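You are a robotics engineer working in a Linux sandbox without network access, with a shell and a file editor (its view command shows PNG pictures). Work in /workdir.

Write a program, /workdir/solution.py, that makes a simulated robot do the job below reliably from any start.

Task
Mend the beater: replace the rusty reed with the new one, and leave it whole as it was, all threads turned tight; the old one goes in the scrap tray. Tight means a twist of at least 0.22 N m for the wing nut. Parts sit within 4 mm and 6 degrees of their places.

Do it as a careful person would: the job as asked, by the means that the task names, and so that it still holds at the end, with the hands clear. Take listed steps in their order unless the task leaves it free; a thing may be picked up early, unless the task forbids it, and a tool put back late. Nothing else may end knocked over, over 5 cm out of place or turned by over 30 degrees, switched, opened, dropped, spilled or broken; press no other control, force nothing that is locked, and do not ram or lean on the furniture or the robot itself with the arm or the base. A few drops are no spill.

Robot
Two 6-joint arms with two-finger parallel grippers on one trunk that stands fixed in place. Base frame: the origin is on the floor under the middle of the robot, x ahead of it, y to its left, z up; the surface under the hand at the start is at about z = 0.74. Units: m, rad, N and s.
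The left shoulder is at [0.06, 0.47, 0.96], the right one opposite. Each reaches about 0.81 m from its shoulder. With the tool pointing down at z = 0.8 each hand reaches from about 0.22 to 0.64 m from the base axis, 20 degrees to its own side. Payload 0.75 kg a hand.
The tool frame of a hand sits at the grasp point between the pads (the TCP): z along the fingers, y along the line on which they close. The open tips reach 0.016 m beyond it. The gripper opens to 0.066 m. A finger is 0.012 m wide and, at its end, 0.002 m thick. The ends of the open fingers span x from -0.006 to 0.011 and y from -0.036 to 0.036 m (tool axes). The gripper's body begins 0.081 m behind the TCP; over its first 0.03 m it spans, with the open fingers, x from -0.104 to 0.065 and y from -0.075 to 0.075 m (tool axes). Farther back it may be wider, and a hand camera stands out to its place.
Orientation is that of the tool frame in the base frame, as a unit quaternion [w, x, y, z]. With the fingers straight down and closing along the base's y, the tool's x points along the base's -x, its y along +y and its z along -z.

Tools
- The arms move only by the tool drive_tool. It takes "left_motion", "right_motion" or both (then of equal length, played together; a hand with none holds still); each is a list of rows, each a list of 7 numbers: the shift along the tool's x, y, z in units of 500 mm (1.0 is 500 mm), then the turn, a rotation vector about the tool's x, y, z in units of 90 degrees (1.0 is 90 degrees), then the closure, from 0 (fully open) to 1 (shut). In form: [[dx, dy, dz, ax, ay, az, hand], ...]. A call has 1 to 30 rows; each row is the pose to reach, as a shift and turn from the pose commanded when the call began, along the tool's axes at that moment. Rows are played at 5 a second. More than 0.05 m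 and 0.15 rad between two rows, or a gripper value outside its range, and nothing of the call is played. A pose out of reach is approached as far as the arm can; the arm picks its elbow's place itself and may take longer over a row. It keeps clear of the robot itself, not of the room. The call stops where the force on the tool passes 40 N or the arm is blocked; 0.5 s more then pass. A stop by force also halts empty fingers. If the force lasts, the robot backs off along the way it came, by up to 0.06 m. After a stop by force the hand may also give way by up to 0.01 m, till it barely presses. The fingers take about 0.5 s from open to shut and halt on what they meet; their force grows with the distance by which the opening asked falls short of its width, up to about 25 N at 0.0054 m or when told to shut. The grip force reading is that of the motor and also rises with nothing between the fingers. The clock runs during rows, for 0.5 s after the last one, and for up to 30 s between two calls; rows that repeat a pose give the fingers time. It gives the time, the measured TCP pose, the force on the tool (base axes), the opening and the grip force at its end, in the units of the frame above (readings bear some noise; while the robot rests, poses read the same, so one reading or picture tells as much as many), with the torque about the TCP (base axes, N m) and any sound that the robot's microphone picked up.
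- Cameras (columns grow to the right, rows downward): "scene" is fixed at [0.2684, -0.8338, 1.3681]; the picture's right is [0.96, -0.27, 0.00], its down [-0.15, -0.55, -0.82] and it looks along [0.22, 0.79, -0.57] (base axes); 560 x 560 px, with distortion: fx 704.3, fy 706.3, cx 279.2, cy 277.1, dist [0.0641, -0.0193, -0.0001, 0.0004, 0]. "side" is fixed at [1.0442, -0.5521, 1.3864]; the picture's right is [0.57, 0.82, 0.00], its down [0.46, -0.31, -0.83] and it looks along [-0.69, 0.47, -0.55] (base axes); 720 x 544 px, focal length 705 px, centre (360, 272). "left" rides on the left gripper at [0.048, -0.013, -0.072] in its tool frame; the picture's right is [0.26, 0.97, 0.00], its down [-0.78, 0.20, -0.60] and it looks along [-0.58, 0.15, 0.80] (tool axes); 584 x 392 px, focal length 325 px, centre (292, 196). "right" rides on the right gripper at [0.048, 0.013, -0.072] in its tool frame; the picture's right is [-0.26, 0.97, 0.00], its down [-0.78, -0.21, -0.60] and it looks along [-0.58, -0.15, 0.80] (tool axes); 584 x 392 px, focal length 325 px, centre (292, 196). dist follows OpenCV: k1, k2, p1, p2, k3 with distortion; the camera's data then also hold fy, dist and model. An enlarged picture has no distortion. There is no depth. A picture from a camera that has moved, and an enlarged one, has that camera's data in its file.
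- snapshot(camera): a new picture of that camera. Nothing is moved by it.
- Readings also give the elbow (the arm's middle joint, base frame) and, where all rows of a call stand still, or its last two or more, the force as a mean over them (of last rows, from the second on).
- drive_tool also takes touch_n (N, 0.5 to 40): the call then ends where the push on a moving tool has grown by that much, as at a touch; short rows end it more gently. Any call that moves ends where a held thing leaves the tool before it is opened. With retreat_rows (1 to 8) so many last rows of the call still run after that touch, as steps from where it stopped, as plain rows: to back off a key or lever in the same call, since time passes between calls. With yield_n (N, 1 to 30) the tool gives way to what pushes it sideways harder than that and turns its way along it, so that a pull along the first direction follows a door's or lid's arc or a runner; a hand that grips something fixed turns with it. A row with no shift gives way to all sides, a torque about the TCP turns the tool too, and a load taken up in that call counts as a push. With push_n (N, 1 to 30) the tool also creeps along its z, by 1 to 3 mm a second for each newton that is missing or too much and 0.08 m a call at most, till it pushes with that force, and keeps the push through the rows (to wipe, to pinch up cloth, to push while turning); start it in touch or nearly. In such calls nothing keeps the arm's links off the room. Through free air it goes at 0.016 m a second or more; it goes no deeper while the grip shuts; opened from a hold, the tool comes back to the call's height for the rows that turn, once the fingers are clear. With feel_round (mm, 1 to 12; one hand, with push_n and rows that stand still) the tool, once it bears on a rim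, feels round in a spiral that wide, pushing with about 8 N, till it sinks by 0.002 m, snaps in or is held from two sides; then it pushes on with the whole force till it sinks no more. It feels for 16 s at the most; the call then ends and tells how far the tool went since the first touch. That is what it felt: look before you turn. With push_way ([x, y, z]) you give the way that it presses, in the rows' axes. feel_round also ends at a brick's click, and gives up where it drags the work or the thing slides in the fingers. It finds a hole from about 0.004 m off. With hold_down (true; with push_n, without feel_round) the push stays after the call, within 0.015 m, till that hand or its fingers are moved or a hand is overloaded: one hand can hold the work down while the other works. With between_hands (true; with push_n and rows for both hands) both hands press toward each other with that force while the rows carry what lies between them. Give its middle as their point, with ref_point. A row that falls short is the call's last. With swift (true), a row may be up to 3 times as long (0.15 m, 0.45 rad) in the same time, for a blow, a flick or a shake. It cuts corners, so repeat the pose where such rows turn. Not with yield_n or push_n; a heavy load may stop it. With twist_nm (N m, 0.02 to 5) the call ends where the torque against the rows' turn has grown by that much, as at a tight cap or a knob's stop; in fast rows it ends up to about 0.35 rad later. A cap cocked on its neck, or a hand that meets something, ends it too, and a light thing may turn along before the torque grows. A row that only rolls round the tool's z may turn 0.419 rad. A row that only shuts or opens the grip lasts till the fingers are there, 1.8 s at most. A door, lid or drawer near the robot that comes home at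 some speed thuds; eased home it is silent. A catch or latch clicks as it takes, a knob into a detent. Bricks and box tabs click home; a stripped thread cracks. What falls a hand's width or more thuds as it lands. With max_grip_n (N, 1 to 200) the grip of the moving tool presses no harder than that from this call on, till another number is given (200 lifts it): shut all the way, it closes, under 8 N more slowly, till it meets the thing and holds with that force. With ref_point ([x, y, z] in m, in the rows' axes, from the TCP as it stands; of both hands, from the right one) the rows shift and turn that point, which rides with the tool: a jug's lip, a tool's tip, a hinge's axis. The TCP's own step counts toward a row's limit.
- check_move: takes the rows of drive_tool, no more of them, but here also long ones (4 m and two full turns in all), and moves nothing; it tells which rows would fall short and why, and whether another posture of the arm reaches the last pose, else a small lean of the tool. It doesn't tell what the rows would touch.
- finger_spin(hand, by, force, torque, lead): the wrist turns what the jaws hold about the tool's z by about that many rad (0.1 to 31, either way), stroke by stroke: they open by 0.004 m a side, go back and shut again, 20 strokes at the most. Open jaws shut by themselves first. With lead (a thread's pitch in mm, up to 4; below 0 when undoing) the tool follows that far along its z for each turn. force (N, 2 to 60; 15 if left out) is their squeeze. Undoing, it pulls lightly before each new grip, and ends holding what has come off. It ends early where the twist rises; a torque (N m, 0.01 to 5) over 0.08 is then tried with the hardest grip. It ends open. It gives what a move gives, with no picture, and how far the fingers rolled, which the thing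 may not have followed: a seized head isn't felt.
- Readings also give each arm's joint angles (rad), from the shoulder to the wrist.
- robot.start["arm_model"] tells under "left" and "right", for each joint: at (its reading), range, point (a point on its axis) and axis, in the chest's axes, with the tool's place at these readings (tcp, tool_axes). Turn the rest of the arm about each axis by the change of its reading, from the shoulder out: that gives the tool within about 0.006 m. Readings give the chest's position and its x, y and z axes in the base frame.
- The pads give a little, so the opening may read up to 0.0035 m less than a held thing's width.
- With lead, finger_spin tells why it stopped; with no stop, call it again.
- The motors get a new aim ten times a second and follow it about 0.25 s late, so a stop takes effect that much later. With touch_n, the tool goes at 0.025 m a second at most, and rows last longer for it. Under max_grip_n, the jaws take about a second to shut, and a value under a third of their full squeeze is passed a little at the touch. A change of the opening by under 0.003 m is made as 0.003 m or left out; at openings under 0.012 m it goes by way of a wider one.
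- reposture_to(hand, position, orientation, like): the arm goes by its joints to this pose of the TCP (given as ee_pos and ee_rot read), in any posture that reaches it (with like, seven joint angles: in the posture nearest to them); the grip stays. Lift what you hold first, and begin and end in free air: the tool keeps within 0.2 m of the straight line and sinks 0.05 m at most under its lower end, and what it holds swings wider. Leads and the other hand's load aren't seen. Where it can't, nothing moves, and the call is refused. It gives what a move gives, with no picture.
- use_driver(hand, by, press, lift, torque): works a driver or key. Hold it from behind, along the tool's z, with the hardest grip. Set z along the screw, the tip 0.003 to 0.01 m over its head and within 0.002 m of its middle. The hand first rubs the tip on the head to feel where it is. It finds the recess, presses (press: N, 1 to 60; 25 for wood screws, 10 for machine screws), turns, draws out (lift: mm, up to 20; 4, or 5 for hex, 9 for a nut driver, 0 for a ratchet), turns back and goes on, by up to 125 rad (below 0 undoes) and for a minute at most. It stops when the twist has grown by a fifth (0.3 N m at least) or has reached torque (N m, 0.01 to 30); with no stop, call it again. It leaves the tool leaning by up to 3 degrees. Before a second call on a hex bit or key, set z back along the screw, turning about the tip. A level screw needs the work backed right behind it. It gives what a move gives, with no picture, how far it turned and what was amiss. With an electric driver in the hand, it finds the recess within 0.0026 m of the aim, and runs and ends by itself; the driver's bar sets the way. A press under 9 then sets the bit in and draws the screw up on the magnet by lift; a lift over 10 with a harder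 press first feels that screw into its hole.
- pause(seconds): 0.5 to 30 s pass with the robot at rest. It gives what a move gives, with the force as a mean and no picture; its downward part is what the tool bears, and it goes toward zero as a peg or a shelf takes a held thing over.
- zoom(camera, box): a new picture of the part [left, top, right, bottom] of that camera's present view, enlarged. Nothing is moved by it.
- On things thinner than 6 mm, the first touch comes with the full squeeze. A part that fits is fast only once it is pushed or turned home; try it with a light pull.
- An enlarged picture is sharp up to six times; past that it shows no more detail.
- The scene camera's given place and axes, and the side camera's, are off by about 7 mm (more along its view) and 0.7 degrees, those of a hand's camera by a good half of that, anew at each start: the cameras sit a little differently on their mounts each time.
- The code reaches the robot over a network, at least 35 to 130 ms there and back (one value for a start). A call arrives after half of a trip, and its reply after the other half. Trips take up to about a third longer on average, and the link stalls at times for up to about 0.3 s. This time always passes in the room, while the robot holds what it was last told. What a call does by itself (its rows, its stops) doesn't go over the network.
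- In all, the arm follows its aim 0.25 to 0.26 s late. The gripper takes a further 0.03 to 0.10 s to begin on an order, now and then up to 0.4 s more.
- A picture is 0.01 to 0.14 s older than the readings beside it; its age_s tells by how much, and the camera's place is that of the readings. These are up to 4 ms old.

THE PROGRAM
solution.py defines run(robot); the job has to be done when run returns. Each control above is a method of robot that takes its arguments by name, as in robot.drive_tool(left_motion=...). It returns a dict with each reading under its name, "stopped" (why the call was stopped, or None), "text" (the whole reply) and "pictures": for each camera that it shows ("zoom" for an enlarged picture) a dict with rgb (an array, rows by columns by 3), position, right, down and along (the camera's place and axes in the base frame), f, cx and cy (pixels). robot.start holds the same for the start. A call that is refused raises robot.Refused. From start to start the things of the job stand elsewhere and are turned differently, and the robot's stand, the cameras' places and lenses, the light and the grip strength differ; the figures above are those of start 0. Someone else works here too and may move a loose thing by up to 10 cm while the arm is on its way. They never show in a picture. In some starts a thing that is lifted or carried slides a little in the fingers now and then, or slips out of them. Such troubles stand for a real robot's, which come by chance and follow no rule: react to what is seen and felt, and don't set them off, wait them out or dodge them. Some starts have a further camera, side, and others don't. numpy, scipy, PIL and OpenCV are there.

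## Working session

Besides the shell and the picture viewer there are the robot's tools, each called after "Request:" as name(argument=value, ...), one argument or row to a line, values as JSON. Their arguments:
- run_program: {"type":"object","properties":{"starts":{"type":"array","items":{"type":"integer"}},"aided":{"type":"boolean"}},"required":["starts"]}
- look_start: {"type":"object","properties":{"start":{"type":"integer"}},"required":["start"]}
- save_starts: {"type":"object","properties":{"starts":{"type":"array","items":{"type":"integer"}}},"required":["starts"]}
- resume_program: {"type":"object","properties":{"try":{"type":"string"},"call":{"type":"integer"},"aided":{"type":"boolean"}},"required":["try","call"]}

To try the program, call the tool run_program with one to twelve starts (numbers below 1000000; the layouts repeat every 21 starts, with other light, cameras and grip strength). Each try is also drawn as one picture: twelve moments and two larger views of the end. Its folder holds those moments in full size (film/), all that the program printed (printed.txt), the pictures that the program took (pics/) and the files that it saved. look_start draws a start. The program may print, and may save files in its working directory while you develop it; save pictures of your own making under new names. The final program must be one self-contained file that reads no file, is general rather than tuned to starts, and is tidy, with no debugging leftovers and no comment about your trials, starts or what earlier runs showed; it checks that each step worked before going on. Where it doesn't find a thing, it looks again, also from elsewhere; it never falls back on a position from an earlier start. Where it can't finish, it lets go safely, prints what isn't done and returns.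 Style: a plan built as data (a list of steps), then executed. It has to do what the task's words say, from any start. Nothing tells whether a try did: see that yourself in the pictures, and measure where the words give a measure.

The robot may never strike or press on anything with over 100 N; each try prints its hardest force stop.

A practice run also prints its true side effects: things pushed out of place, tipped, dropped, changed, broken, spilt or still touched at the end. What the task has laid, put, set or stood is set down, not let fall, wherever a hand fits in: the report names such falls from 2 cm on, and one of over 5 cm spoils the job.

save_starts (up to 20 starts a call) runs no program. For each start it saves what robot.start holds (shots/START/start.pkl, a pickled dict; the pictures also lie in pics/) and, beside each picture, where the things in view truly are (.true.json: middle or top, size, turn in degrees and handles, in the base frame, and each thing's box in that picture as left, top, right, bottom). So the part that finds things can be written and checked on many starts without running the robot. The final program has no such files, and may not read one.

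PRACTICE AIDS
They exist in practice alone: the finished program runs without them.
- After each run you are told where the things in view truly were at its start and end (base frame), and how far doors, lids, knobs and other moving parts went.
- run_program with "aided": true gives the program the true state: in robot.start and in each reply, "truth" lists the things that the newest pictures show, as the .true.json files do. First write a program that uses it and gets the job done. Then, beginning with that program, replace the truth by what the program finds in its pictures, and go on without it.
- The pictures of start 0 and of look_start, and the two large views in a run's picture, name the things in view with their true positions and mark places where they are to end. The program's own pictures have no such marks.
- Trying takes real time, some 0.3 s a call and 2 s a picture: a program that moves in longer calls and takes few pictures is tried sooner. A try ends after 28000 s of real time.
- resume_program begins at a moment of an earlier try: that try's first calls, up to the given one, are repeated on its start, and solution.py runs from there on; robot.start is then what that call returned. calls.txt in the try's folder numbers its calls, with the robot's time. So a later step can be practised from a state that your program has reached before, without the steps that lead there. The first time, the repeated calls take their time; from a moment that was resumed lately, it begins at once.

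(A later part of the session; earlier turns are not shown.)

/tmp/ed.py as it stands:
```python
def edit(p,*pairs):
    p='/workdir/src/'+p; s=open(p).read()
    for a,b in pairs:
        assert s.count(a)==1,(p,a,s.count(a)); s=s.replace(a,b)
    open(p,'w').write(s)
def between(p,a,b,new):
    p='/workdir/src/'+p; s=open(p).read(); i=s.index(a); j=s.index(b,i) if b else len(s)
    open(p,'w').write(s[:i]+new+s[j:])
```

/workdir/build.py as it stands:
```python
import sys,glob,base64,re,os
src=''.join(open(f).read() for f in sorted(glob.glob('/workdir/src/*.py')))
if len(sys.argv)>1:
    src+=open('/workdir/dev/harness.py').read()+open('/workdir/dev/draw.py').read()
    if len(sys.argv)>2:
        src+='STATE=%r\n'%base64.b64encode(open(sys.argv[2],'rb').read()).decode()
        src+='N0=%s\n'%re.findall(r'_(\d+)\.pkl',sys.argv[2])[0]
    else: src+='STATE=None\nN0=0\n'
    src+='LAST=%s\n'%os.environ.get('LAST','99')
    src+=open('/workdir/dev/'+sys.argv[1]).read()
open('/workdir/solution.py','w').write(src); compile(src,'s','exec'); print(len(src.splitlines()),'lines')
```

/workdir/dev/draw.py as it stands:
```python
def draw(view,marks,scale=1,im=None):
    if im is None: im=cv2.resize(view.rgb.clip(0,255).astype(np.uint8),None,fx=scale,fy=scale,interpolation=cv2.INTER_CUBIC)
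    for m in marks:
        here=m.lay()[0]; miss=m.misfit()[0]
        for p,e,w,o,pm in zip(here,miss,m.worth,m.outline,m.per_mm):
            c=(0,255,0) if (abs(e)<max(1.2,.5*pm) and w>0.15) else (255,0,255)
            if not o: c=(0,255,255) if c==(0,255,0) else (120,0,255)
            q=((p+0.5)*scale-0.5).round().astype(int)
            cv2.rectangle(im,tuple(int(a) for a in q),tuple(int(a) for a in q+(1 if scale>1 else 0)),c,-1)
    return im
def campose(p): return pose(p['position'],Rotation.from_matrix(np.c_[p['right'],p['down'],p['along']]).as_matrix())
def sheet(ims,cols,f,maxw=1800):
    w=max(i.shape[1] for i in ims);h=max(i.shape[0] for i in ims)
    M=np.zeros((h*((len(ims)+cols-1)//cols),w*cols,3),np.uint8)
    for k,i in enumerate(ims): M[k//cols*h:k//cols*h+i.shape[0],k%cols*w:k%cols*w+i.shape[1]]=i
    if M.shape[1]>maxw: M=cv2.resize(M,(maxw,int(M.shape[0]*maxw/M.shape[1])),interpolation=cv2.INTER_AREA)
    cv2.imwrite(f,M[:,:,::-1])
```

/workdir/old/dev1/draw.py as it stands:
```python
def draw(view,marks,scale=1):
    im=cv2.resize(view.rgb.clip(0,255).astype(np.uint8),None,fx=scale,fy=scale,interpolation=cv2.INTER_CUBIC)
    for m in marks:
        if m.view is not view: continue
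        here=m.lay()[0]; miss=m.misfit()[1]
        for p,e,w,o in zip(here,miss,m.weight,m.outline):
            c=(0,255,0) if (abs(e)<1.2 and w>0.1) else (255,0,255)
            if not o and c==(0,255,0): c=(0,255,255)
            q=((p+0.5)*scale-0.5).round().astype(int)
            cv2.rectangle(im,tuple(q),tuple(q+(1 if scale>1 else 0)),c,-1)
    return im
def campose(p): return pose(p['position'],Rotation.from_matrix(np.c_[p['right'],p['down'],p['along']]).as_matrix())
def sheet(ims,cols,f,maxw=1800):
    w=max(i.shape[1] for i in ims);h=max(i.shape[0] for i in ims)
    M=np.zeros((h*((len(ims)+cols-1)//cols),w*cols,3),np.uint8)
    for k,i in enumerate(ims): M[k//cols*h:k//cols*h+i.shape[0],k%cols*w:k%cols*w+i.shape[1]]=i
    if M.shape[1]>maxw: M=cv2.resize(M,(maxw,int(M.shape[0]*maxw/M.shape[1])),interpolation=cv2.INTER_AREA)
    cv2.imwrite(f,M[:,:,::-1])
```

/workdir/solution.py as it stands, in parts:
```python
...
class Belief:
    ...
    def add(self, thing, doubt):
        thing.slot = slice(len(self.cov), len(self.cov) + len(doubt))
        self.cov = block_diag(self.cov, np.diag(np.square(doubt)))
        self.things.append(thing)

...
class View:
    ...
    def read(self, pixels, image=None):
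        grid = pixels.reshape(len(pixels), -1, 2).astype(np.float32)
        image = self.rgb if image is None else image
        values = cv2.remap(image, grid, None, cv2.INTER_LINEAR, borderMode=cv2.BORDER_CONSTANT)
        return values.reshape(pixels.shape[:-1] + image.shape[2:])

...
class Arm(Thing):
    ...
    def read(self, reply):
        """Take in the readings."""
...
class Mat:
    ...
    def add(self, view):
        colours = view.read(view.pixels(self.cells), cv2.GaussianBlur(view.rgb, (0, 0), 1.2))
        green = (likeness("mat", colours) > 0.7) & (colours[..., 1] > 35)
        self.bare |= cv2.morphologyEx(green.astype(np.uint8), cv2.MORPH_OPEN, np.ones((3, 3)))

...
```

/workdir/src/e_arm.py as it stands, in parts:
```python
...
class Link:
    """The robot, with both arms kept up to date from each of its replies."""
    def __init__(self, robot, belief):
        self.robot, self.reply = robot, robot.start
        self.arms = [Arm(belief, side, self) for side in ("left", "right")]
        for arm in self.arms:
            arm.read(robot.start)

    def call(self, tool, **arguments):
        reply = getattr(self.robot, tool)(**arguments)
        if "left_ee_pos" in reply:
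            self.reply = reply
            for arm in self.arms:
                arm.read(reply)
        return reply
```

```bash
cd /workdir; cat src/h_plans.py
```

```text
# ---------------------------------------------------------------- choosing grasps and places

# The tool's pose on a thing, what speaks against it, and the hand's opening when it holds and when it comes or goes.
Grasp = collections.namedtuple("Grasp", "tool cost width opening")
# A kind of thing's proper grasps and those for an awkward lie, how far it is lifted out and its room on the mat.
Handling = collections.namedtuple("Handling", "grasps makeshifts lift space")


def pinches(top, depth, width, opening, offsets=(0,), headings=(90, -90), lie=np.eye(4)):
    """Grasps across a thing as it lies; the fingers reach so many mm below its top, if the hand's body lets them."""
    found = []
    for offset, lean, heading in itertools.product(offsets, range(-24, 37, 6), headings):
        tool = hand((0, offset * MM, 0), heading * DEG, lean * DEG) @ pose(-FINGER_TIP)
        clearance = min(at(tool, part.corners)[:, 2].min() for part in PALM) / MM
        reach = min(depth - 5 * abs(np.sin(lean * DEG)), clearance - 9)
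        cost = 0.3 * (lean / 45) ** 2 + 0.3 * (offset / 30) ** 2 + 0.1 * (lean < 0) + 0.015 * (depth - reach)
        cost += 0.2 * abs(np.cos(heading * DEG))
        found.append(Grasp(inv(lie) @ raised(tool, (top - reach) * MM), cost, width * MM, opening * MM))
    return found


def cheapest(options):
    """The option of least cost, which is its first entry; None if there is none."""
    return min(options, key=lambda option: option[0], default=None)


def is_from_top(grasp):
    return grasp.tool[2, 2] < -0.6


REED_DEPTH, REED_WIDTH, WING_SPAN, NUT_OPENING, CRAMPED = 36, 0.012, 0.04, 0.053, 2.0
FOR_FRAME = Handling(pinches(135, 21, 34, 58), [], 0.012, [])
ANY_LIE = [grasp._replace(cost=grasp.cost + 0.05 * left)
           for roll, top, width in ((0, 24, 34), (90, 34, 24), (180, 24, 34), (270, 34, 24)) for left in (3.5, 12)
           for offsets in [(-17, 17, -30, 30) + (0,) * (not roll)]
           for grasp in pinches(top, top - left, width, width + 22, offsets, lie=tumbled(roll))]
FOR_CAP = Handling(pinches(24, 20.5, 34, 56), ANY_LIE, 0.05,
                   [box(25, 154, (3, 60)), box(52, 30, (3, 80)), box(78, 30, (80, 200))])
FOR_REED = Handling(pinches(90, REED_DEPTH, 12, 40, (0, -13, 13, -26, 26)), [], 0.04, [box(30, 122, (3, 95))])
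BY_THE_HUB = pinches(21, 18, 14.6, 30, headings=(90, -90, 65, -65, 115, -115))
ASLANT = [Grasp(hand(Z * 0.015, heading, lean * DEG) @ pose(np.array([-2.5, 0, -5.5]) * MM),
                0.3 * (lean / 45) ** 2, WING_SPAN, NUT_OPENING)
          for heading in (0, np.pi) for lean in range(-42, 43, 6) if lean]
FOR_NUT = Handling([Grasp(hand(Z * 0.0185, heading), 0, WING_SPAN, NUT_OPENING) for heading in (0, np.pi)],
                   BY_THE_HUB + ASLANT, 0.03, [box(20, 46, (3, 40))])
TRAY_FLOOR, TRAY_SIDE, REED_HEIGHT, LAST_LEAN = 0.004, 0.0595, 0.09, 76 * DEG


class Planner(Mover):
    """Works out which arm holds what, how, and where things are put."""

    def handling(self, thing):
        return (FOR_FRAME if thing is self.frame else FOR_CAP if thing is self.cap
                else FOR_NUT if thing.shape is NUT else FOR_REED)

    def seat(self, thing):
        """Where a part is put on the frame; a nut, at the start of its thread."""
        if thing.shape is NUT:
            return pose((0, STUD_SPAN if thing is self.nuts["left"] else -STUD_SPAN, THREAD_TOP))
        return CAP_SEAT if thing is self.cap else REED_SEAT

    def neighbours(self, *things):
        """What stands on the table besides these things."""
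        return Solids([solid for solid in self.surroundings(*self.arms, *things) if solid[0] is not FURNITURE])

    def choose(self, thing, stations, gone=(), near=(), grasps=None, arms=None):
        """The cost, arm and grasp that best serve to hold a thing at all these poses; None if there is none.

        What is gone will be out of the way by then; the fingers may come close to what is near.
        A cost of CRAMPED or more means that there is next to no room or reach to spare."""
        held, options = thing.parent in self.arms and not grasps, []
        for arm in [thing.parent] if held else arms or self.arms:
            own = [arm.grasp._replace(tool=inv(thing.value), cost=0)] if held else None
            for grasp in own or grasps or self.handling(thing).grasps:
                eases = (arm.ease(place @ grasp.tool) for place in stations)
                eases = list(itertools.takewhile(lambda ease: ease > -0.02, eases))
                if len(eases) == len(stations):
                    options.append((grasp.cost + max(0.35 - min(eases), 0) + CRAMPED * (min(eases) < 0.06), arm, grasp))
        if not options:
            return None
        wide = Solids(self.surroundings(*self.arms, thing, *gone))
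        close = self.neighbours(thing, *gone, *near)
        found = []
        for cost, arm, grasp in sorted(options, key=lambda option: option[0])[:400 if grasps else 30]:
            rooms = (min(Solids(arm.solids(arm.solve(place @ grasp.tool))).room(wide),
                         Solids(arm.finger_solids(place @ grasp.tool, grasp.opening)).room(close) + 0.005)
                     for place in stations)
            rooms = list(itertools.takewhile(lambda room: room > 0.002 * (not held), rooms))
            roomy = len(rooms) == len(stations) and min(rooms) >= 0.007
            if len(rooms) == len(stations) and (roomy or not found):
                if held or not grasp.width or is_from_top(grasp) or self.meeting(thing, arm, grasp):
                    found.append((cost + CRAMPED * (not roomy), arm, grasp))
                    if roomy:
                        break
        return cheapest(found)

    def ways_out(self, thing, place):
        """A thing's poses from its place out into the free; a reed leaves the frame over the posts, to the front."""
        if self.handling(thing) is FOR_REED and norm(gap(self.frame.pose @ REED_SEAT, place)[:3]) < 0.02:
            return [place, raised(place, 0.091), pose(-0.045 * self.frame.pose[:3, 0]) @ raised(place, 0.105)]
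        return [place, raised(place, self.handling(thing).lift)]

    def spot(self, thing, gone=()):
        """The cost, arm and grasp for laying a thing aside, and the free place on the mat for it; or None."""
        here, space, reserved = thing.pose, self.handling(thing).space, []
        if thing.shape is NUT and self.cap.parent is self.old_reed.parent is self.frame:
            for_cap = self.spot(self.cap, [nut for nut in self.nuts.values() if nut.parent is not self.table])
            reserved = [(FOR_CAP.space, for_cap[3])] if for_cap else []
        yaws = np.arange(0, 360, 45) * DEG if thing.shape is NUT else yaw_of(here) + np.arange(-60, 61, 15) * DEG
        if thing is self.cap and thing.parent is not self.frame:
            yaws = np.r_[-45:46:15, 135:226:15] * DEG
        places = [flat(x, here[1, 3] + y, self.table.pose[2, 3], yaw) for x in np.arange(0.215, 0.62, 0.015)
                  for y in np.arange(-0.3, 0.31, 0.02) for yaw in yaws]
        margins = self.mat.margins(thing.shape, places)
        around = Solids(self.surroundings(*self.arms, thing, *gone) + reserved)
        brink = 0.34 if thing is self.cap else 0.26       # nothing is carried near the table's edge without need
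        edgy = 4 * np.maximum(0.035 - margins, 0) + 4 * np.maximum(brink - np.array(places)[:, 0, 3], 0)
        weights = (1, 1, 0, 0, 0, 0.1 * (thing is self.cap))
        ranked = sorted(np.flatnonzero(margins > 0.012), key=lambda i: norm(gap(here, places[i]) * weights) + edgy[i])
        free = ((places[i], edgy[i]) for i in ranked if Solids([(space, places[i])]).room(around) > 0.002)
        start = [] if thing.parent in self.arms else self.ways_out(thing, here)
        seat, proper, found = raised(self.frame.pose @ self.seat(thing), 0.03), self.handling(thing).grasps, []
        fitters = [arm for arm in self.arms if any(arm.ease(seat @ grasp.tool) > 0 for grasp in proper)]
        for place, drawback in itertools.islice(free, 60 if start else 2000):
            stations = [raised(place, -0.006), raised(place, 0.03)]
            choice = self.choose(thing, start + stations, gone)
            if choice and not start:                  # it has to be picked up again in the proper way
                again = self.choose(thing, stations, gone, grasps=proper, arms=fitters)
                choice = again and (max(choice[0], again[0]),) + choice[1:]
            found += [(choice[0] + drawback,) + choice[1:] + (place,)] if choice else []
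            if sum(option[0] < CRAMPED for option in found) >= (8 if start else 40) or (choice and choice[0] < 0.1):
                break
        return cheapest(found)

    def meeting(self, part, giver, hold):
        """Where a hand with this hold on a part can pass it to the other, low down, and that one's grasp; or None."""
        taker, around = self.other(giver), Solids(self.surroundings(*self.arms, part))
        held = Solids([(PALM, hold.tool)] + giver.finger_solids(hold.tool, hold.opening))
        rooms = ((held.room(Solids([(PALM, g.tool)] + taker.finger_solids(g.tool, g.opening))), g)
                 for g in self.handling(part).makeshifts if is_from_top(g))
        grasps = [grasp._replace(cost=grasp.cost - 20 * min(room, 0.02)) for room, grasp in rooms if room > 0.008]
        for height in np.arange(0.94, 1.2, 0.06):
            options = []
            for x, *angles in itertools.product((0.33, 0.42), range(-150, 0, 30), range(0, 76, 15), range(0, 360, 30)):
                heading, lean, roll = np.array(angles) * DEG
                give = hand((x, 0, height), heading * giver.sign, lean) @ turned(Z * roll)
                if giver.ease(give) > 0.15 and giver.ease(give @ pose(-0.06 * Z)) > 0.05:
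                    for grasp in grasps:
                        take = give @ inv(hold.tool) @ grasp.tool
                        if taker.ease(take) > 0.15 and taker.ease(taker.backed(take, 0.08)) > 0.08:
                            ease = min(taker.ease(take), giver.ease(give), 0.4)
                            options.append((grasp.cost - ease, give, take, grasp))
            for _, give, take, grasp in sorted(options, key=lambda option: option[0])[:30]:
                giving = giver.solids(giver.solve(give)) + [(part.shape, give @ inv(hold.tool))]
                taking = [solid for by in (0, 0.024, 0.08)
                          for solid in taker.solids(taker.solve(taker.backed(take, by)))]
                if Solids(giving).room(Solids(taking)) > 0.008 and Solids(giving + taking).room(around) > 0.03:
                    return give, grasp
        return None

    def raking(self, part):
        """The cost, arm and pose for fingertips that draw a part away from the beater, and that shift; or None."""
        points, away = corners([part]), unit(np.cross(part.pose[:3, 1], Z))
        middle = np.r_[points.mean(axis=0)[:2], points[:, 2].max()]
        distance = away @ (middle - self.frame.pose[:3, 3])
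        away, way = away * np.sign(distance), 0.1 - abs(distance)
        heading, behind, grasps = np.arctan2(-away[1], -away[0]), np.ptp(points @ away) / 2 + 0.012, []
        for (back, down), lean, flip in itertools.product(((behind, 0.003), (0.005, 0)), (10, 20, 30, 40), (0, np.pi)):
            tool = hand(middle - back * away - down * Z, heading, lean * DEG) @ turned(Z * flip) @ pose(-FINGER_TIP)
            grasps.append(Grasp(inv(part.pose) @ tool, lean / 200 + 0.5 * (not down), 0, FULL_OPENING))
        shift = (way + 0.005) * away
        choice = way > 0.01 and self.choose(part, [part.pose, pose(shift) @ part.pose], grasps=grasps)
        return choice + (shift,) if choice else None

    def tipping(self, place, side, lean):
        """The shifts of the open hand by which a reed that leans in the tray is let down on the lower finger's tip."""
        def edge(angle):
            return REED_HEIGHT * (side * np.sin(angle) * self.tray.pose[:3, 0] + np.cos(angle) * Z)
        reed = self.old_reed
        depth = REED_HEIGHT - at(inv(reed.value), FINGER_TIP)[2] if reed.parent in self.arms else REED_DEPTH * MM
        out = max(depth - 0.015, 0) * place[:3, 2]
        first = lean + np.arcsin((FULL_OPENING - REED_WIDTH) / 2 / REED_HEIGHT)
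        return [pose(out + edge(angle) - edge(first)) @ place for angle in np.linspace(first, LAST_LEAN, 4)]

    def scrap_place(self, reed, gone=()):
        """The cost, arm and grasp for the rusty reed, its way to the tray's wall and how it is let down; or None."""
        start, found = [] if reed.parent in self.arms else self.ways_out(reed, reed.pose), []
        for side, lean, flip in itertools.product((1, -1), np.array((20, 8)) * DEG, (0, np.pi)):
            foot = (-side * (TRAY_SIDE - 0.012), 0, TRAY_FLOOR + 0.004 * np.sin(lean))
            place = self.tray.pose @ pose(foot, turn(Y * side * lean) @ turn(Z * flip))
            inner = pose(side * 0.018 * self.tray.pose[:3, 0]) @ place
            way = [raised(inner, 0.04), raised(inner, 0.009), raised(place, 0.007), place]
            path = self.tipping(place, side, lean)
            choice = self.choose(reed, start + [way[0], place, path[-1]], gone, [self.tray])
            found += [(choice[0] + 0.1 * (lean < 0.2),) + choice[1:] + ((way, path),)] if choice else []
        return cheapest(found)

    def ledge(self, reed):
        """The cost and a place for standing a held reed on the beater's foot, and how it is led there; or None.

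        Where the hand cannot hold it level, it touches with one corner, and turns in the fingers as they go on."""
        arm, found = reed.parent, []
        tipped, pinch = gap(inv(reed.value), arm.grasp.tool)[3], at(inv(reed.value), FINGER_TIP)
        corner = pose(-np.sign(tipped) * 0.114 * Y)
        for x, y, yaw in itertools.product((-0.032, 0.032), (0, 0.02, -0.02), (0, np.pi)):
            place = self.frame.pose @ flat(x, y, FOOT_TOP, yaw)
            again = self.choose(reed, [place, raised(place, FOR_REED.lift)], grasps=[arm.grasp], arms=[arm])
            for share in (0, 0.35, 0.7, 1) if again else ():
                first = place @ corner @ turned(X * share * tipped) @ inv(corner)
                last = pose(at(place, pinch) - at(first, pinch)) @ first
                choice = self.choose(reed, [raised(first, 0.03), first, last])
                found += [(choice[0] + again[0] + 10 * abs(y) + share, place, first, last)] if choice else []
        return cheapest(found)

    def seat_for(self, part, gone=()):
        """The cost, arm and grasp for putting a part on the frame, and its seat, any way round; or None."""
        start = [] if part.parent in self.arms else self.ways_out(part, part.pose)
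        seats = [self.seat(part) @ turned(Z * yaw * DEG) for yaw in range(0, 360, 30 if part.shape is NUT else 180)]
        choices = [self.choose(part, start + self.ways_out(part, self.frame.pose @ seat), gone) for seat in seats]
        return cheapest(choice + (seat,) for choice, seat in zip(choices, seats) if choice)

    def slide_choice(self, place, least=0.008):
        """The cost, arm and grasp for sliding the beater to a place, and a pose to pass on the way; or None."""
        here, around = self.frame.pose, self.neighbours(self.frame)
        choice, step = self.choose(self.frame, [here, raised(here, 0.02), place]), gap(here, place)

        def room(where):
            return Solids([(FRAME, where)]).room(around)

        ample = min(0.02, room(here), room(place))
        best, most = None, min(least, 0.7 * ample)
        asides = np.array([0, 10, -10, 22, -22, 35, -35, 50, -50]) * MM
        for aside, share, lead in itertools.product(asides, (0.5, 0.25, 0.75), (0, 0.5, -0.5)):
            if choice and most < ample - 0.002:
                via = nudged(here, np.r_[step[:3] * share + Y * aside, step[3:] * np.clip(share + lead, 0, 1)])
                rooms = (room(nudged(end, gap(end, via) * k)) for k in (1, 0.5, 0.25, 0.75) for end in (here, place))
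                rooms = list(itertools.takewhile(lambda found: found > most + 0.001, rooms))
                if len(rooms) == 8:
                    best, most = via, min(rooms)
        return None if best is None else choice + (best,)

    def effort(self):
        """What speaks against doing the job with the beater where it is."""
        nuts, total = list(self.nuts.values()), 0.0
        for plan in (lambda: self.seat_for(self.new_reed, nuts + [self.cap, self.old_reed]),
                     lambda: self.scrap_place(self.old_reed, nuts + [self.cap]), lambda: self.spot(self.cap, nuts),
                     lambda: self.spot(nuts[0]), lambda: self.spot(nuts[1])):
            choice = plan()
            if choice is None:
                return np.inf
            total += choice[0]
        return total

    def work_place(self):
        """Where on the mat the arms can best work on the beater; None if that is where it stands."""
        here, kept = self.frame.pose, self.frame.value
        places = [flat(x, here[1, 3] + y, here[2, 3], yaw * DEG) for x in np.arange(0.35, 0.5, 0.01)
                  for y in np.arange(-0.12, 0.121, 0.015) for yaw in (0, 10, -10, 20, -20)]

        def drawback(place):
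            points = at(place, (STUD_SPAN * Y, -STUD_SPAN * Y, 0 * Y))[:, :2]
            far = np.array([np.linalg.norm(points - arm.shoulder[:2], axis=1) for arm in self.arms])
            return (5 * np.maximum(far[:, :2].min(axis=0) - 0.53, 0).sum() + 3 * np.maximum(far[:, 2] - 0.58, 0).sum()
                    + norm(gap(here, place) * (0.5, 0.5, 0, 0, 0, 0.3)))

        around = self.neighbours(self.frame)
        margins = self.mat.margins(FRAME[1:], places)         # at a pinch, the foot's rim may stand over the edge
        ranked = sorted((drawback(place) + 8 * max(0.035 - margin, 0), i)
                        for i, (place, margin) in enumerate(zip(places, margins)) if margin > 0.003)
        free = (places[i] for _, i in ranked if Solids([(FRAME, places[i])]).room(around) > 0.015)
        found = [(self.effort(), None)]
        for place in itertools.islice(free, 60):
            if sum(effort < CRAMPED for effort, _ in found) > 3 or found[0][0] < 0.3:
                break
            choice = self.slide_choice(place)
            self.frame.value = inv(self.table.pose) @ place
            effort = self.effort() + choice[0] + 0.2 if choice else np.inf
            self.frame.value = kept
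            found += [(effort, place)] * bool(effort < np.inf)
        effort, place = cheapest(found)
        if effort == np.inf:
            raise Trouble("there is no place where the arms reach all parts of the beater")
        return place
```

```bash
cd /workdir; python build.py; python - <<'E'
import ast,re,collections
s=open('solution.py').read(); t=ast.parse(s)
words=collections.Counter(re.findall(r'[A-Za-z_]\w*',re.sub(r'""".*?"""|#.*','',s,flags=0)))
defs=set()
for n in ast.walk(t):
    if isinstance(n,(ast.FunctionDef,ast.ClassDef)): defs.add(n.name)
    if isinstance(n,ast.Name) and isinstance(n.ctx,ast.Store): defs.add(n.id)
    if isinstance(n,ast.Attribute) and isinstance(n.ctx,ast.Store): defs.add(n.attr)
    if isinstance(n,ast.arg): defs.add(n.arg)
    if isinstance(n,ast.alias): defs.add(n.asname or n.name)
print([d for d in sorted(defs) if words[d]<2])
# attributes stored but never loaded; locals stored but never loaded
ld={n.attr for n in ast.walk(t) if isinstance(n,ast.Attribute) and isinstance(n.ctx,ast.Load)}
print({n.attr for n in ast.walk(t) if isinstance(n,ast.Attribute) and isinstance(n.ctx,ast.Store)}-ld)
for f in ast.walk(t):
    if isinstance(f,ast.FunctionDef):
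        st={n.id for n in ast.walk(f) if isinstance(n,ast.Name) and isinstance(n.ctx,ast.Store)}|{a.arg for a in f.args.args}
        l={n.id for n in ast.walk(f) if isinstance(n,ast.Name) and isinstance(n.ctx,ast.Load)}
        u=st-l-{'_','self'}
        if u: print(f.name,u)
E
grep -n "open(\|pickle\|truth\|start [0-9]\|trial\|debug\|print(" solution.py; awk 'length>120' solution.py | wc -l; for s in 324 325 326 327 328 329 330 331 332 333 334 335; do echo -n "$s: "; grep -c " align " runs/034_start$s/trace.txt | tr '\n' ' '; grep -c " stroke " runs/034_start$s/trace.txt| tr '\n' ' '; grep "share_in_tray.*wood" runs/034_start$s/trace.txt | tr '\n' ' '; echo; done
```

```text
2266 lines
['run']
{'reply'}
2124:        print(f"The {nut.name} is tight: it bears {twist:.2f} N m as read.")
2252:            print(f"Trying to {step.words}: {trouble}.")
2266:    print("Not done: " + "; ".join(step.words for step in undone) + "." if undone else "The beater is mended.")
0
324: 5 70 265 share_in_tray left camera wood 0.744 
325: 5 80 240 share_in_tray left camera wood 0.778 
326: 5 69 242 share_in_tray left camera wood 0.683 
327: 7 72 256 share_in_tray left camera wood 0.823 
328: 5 69 228 share_in_tray left camera wood 0.731 
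329: 11 69 269 share_in_tray left camera wood 0.732 
330: 5 72 236 share_in_tray left camera wood 0.812 
331: 5 71 236 share_in_tray left camera wood 0.720 
332: 5 73 259 share_in_tray left camera wood 0.721 
333: 5 71 227 share_in_tray left camera wood 0.690 
334: 5 69 267 share_in_tray left camera wood 0.668 
335: 6 77 270 share_in_tray left camera wood 0.721 
```

View /workdir/runs/034_start335/film.png

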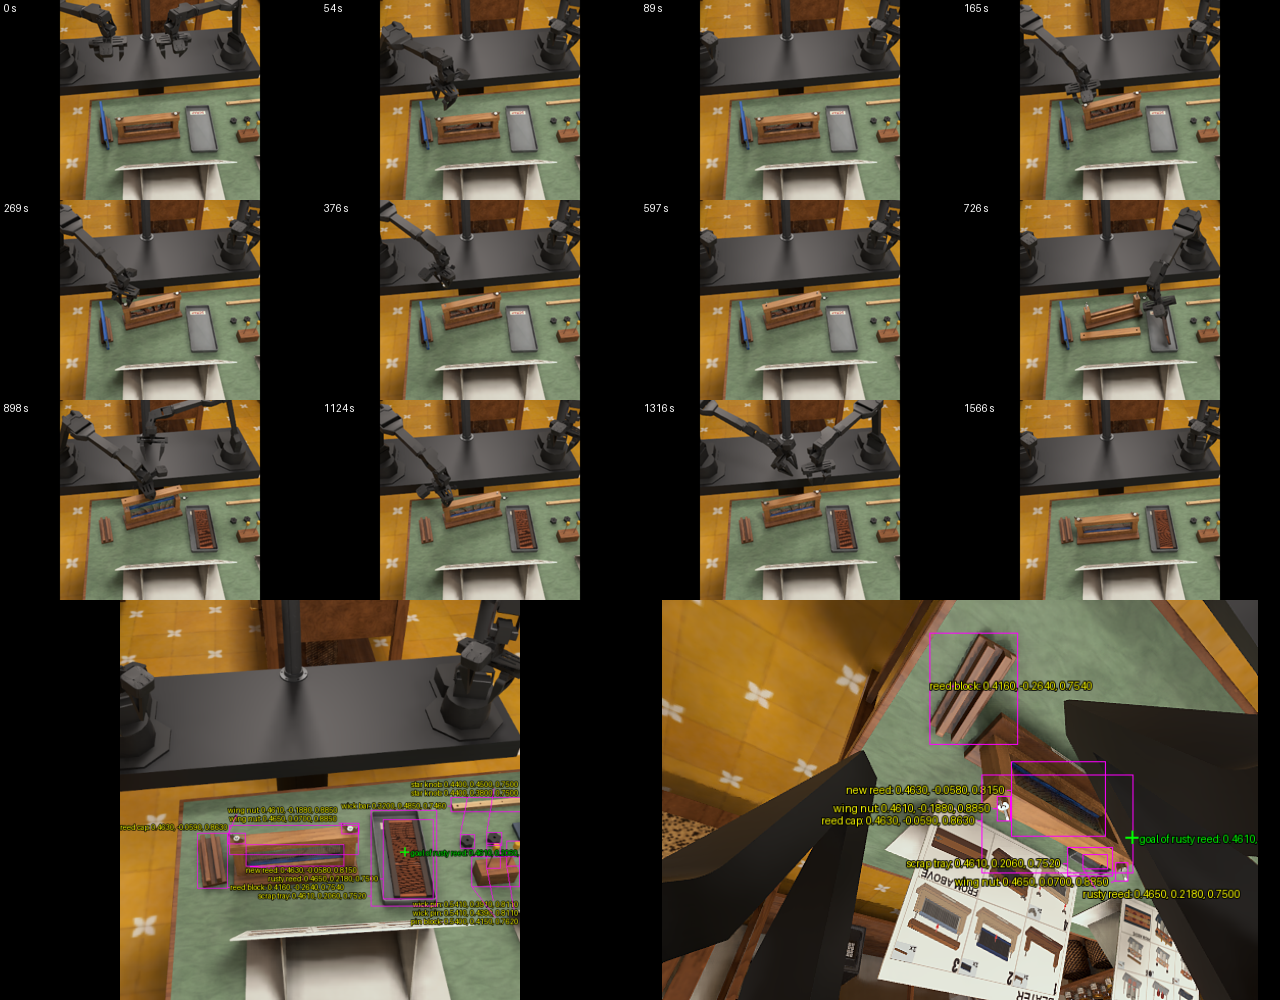

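```bash
cd /workdir; export OMP_NUM_THREADS=1 OPENBLAS_NUM_THREADS=1
python - <<'E'
exec(open('/tmp/ed.py').read())
edit('e_arm.py',("        self.robot, self.reply = robot, robot.start\n","        self.robot = robot\n"),("            self.reply = reply\n",""))
E
grep -ln "link.reply" dev/*.py
cat >> dev/harness.py <<'E'

_lc=Link.call
def _call(s,tool,**k):
    r=_lc(s,tool,**k)
    if 'left_ee_pos' in r: s.reply=r
    return r
Link.call=_call; Link.reply={'clock':0}
E
timeout 400 python dev/t5.py 3 2>&1 | tail -4; mkdir -p old/v33; cp src/*.py old/v33/; python build.py; cp solution.py old/v33/solution.py; tail -50 solution.py
```

```text
dev/e3.py
dev/go.py
dev/go2.py
dev/harness.py
The right nut is tight: it bears 0.35 N m as read.
The left nut is tight: it bears 0.35 N m as read.
3 [733, 736] ['0.1', '0.0', '0.1', '0.0'] pics 165 [393.  41.  -0.] (array([293.,  38.,  -0.]), '0.00 l lean-0 off0') 34s
2265 lines
            arm.line(raised(arm.pose, self.table.pose[2, 3] - corners([arm.load])[:, 2].min()), free=False, touch_n=12)
            self.let_go(arm, self.table)
            self.withdraw(arm)
        self.rest(arm)


# What a step is for, what does it, and whether the later steps depend on it.
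Step = collections.namedtuple("Step", "words action vital", defaults=[True])
PLAN = [Step("find the beater", Job.survey),
        Step("find the new reed", lambda job: job.locate(job.block, -0.22)),
        Step("find the scrap tray", lambda job: job.locate(job.tray, 0.27)),
        Step("bring the beater within reach", Job.fetch_beater),
        Step("take off the right nut", lambda job: job.unscrew("right")),
        Step("take off the left nut", lambda job: job.unscrew("left")),
        Step("take off the cap", Job.remove_cap),
        Step("lay the rusty reed in the tray", Job.scrap_reed),
        Step("see the rusty reed lie in the tray", Job.inspect_tray, vital=False),
        Step("set the new reed in the frame", Job.fit_reed),
        Step("put the cap back", Job.fit_cap),
        Step("screw the right nut on tight", lambda job: job.screw_on("right")),
        Step("screw the left nut on tight", lambda job: job.screw_on("left")),
        Step("put the beater back in its place", Job.return_beater),
        Step("take the hands clear", Job.clear_hands)]
TRIES = 7


def carry_out(robot, job, step):
    """Try a step until it has worked; gives whether it did."""
    for attempt in range(TRIES):
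        try:
            if attempt:
                job.recover()
            step.action(job)
            return True
        except (Trouble, robot.Refused) as trouble:
            print(f"Trying to {step.words}: {trouble}.")
    return False


def run(robot):
    job, undone = Job(robot), list(PLAN)
    for step in PLAN:
        if carry_out(robot, job, step):
            undone.remove(step)
        elif step.vital:
            for arm in job.arms:
                with contextlib.suppress(Trouble, robot.Refused):
                    job.put_down(arm)
            break
    print("Not done: " + "; ".join(step.words for step in undone) + "." if undone else "The beater is mended.")
```

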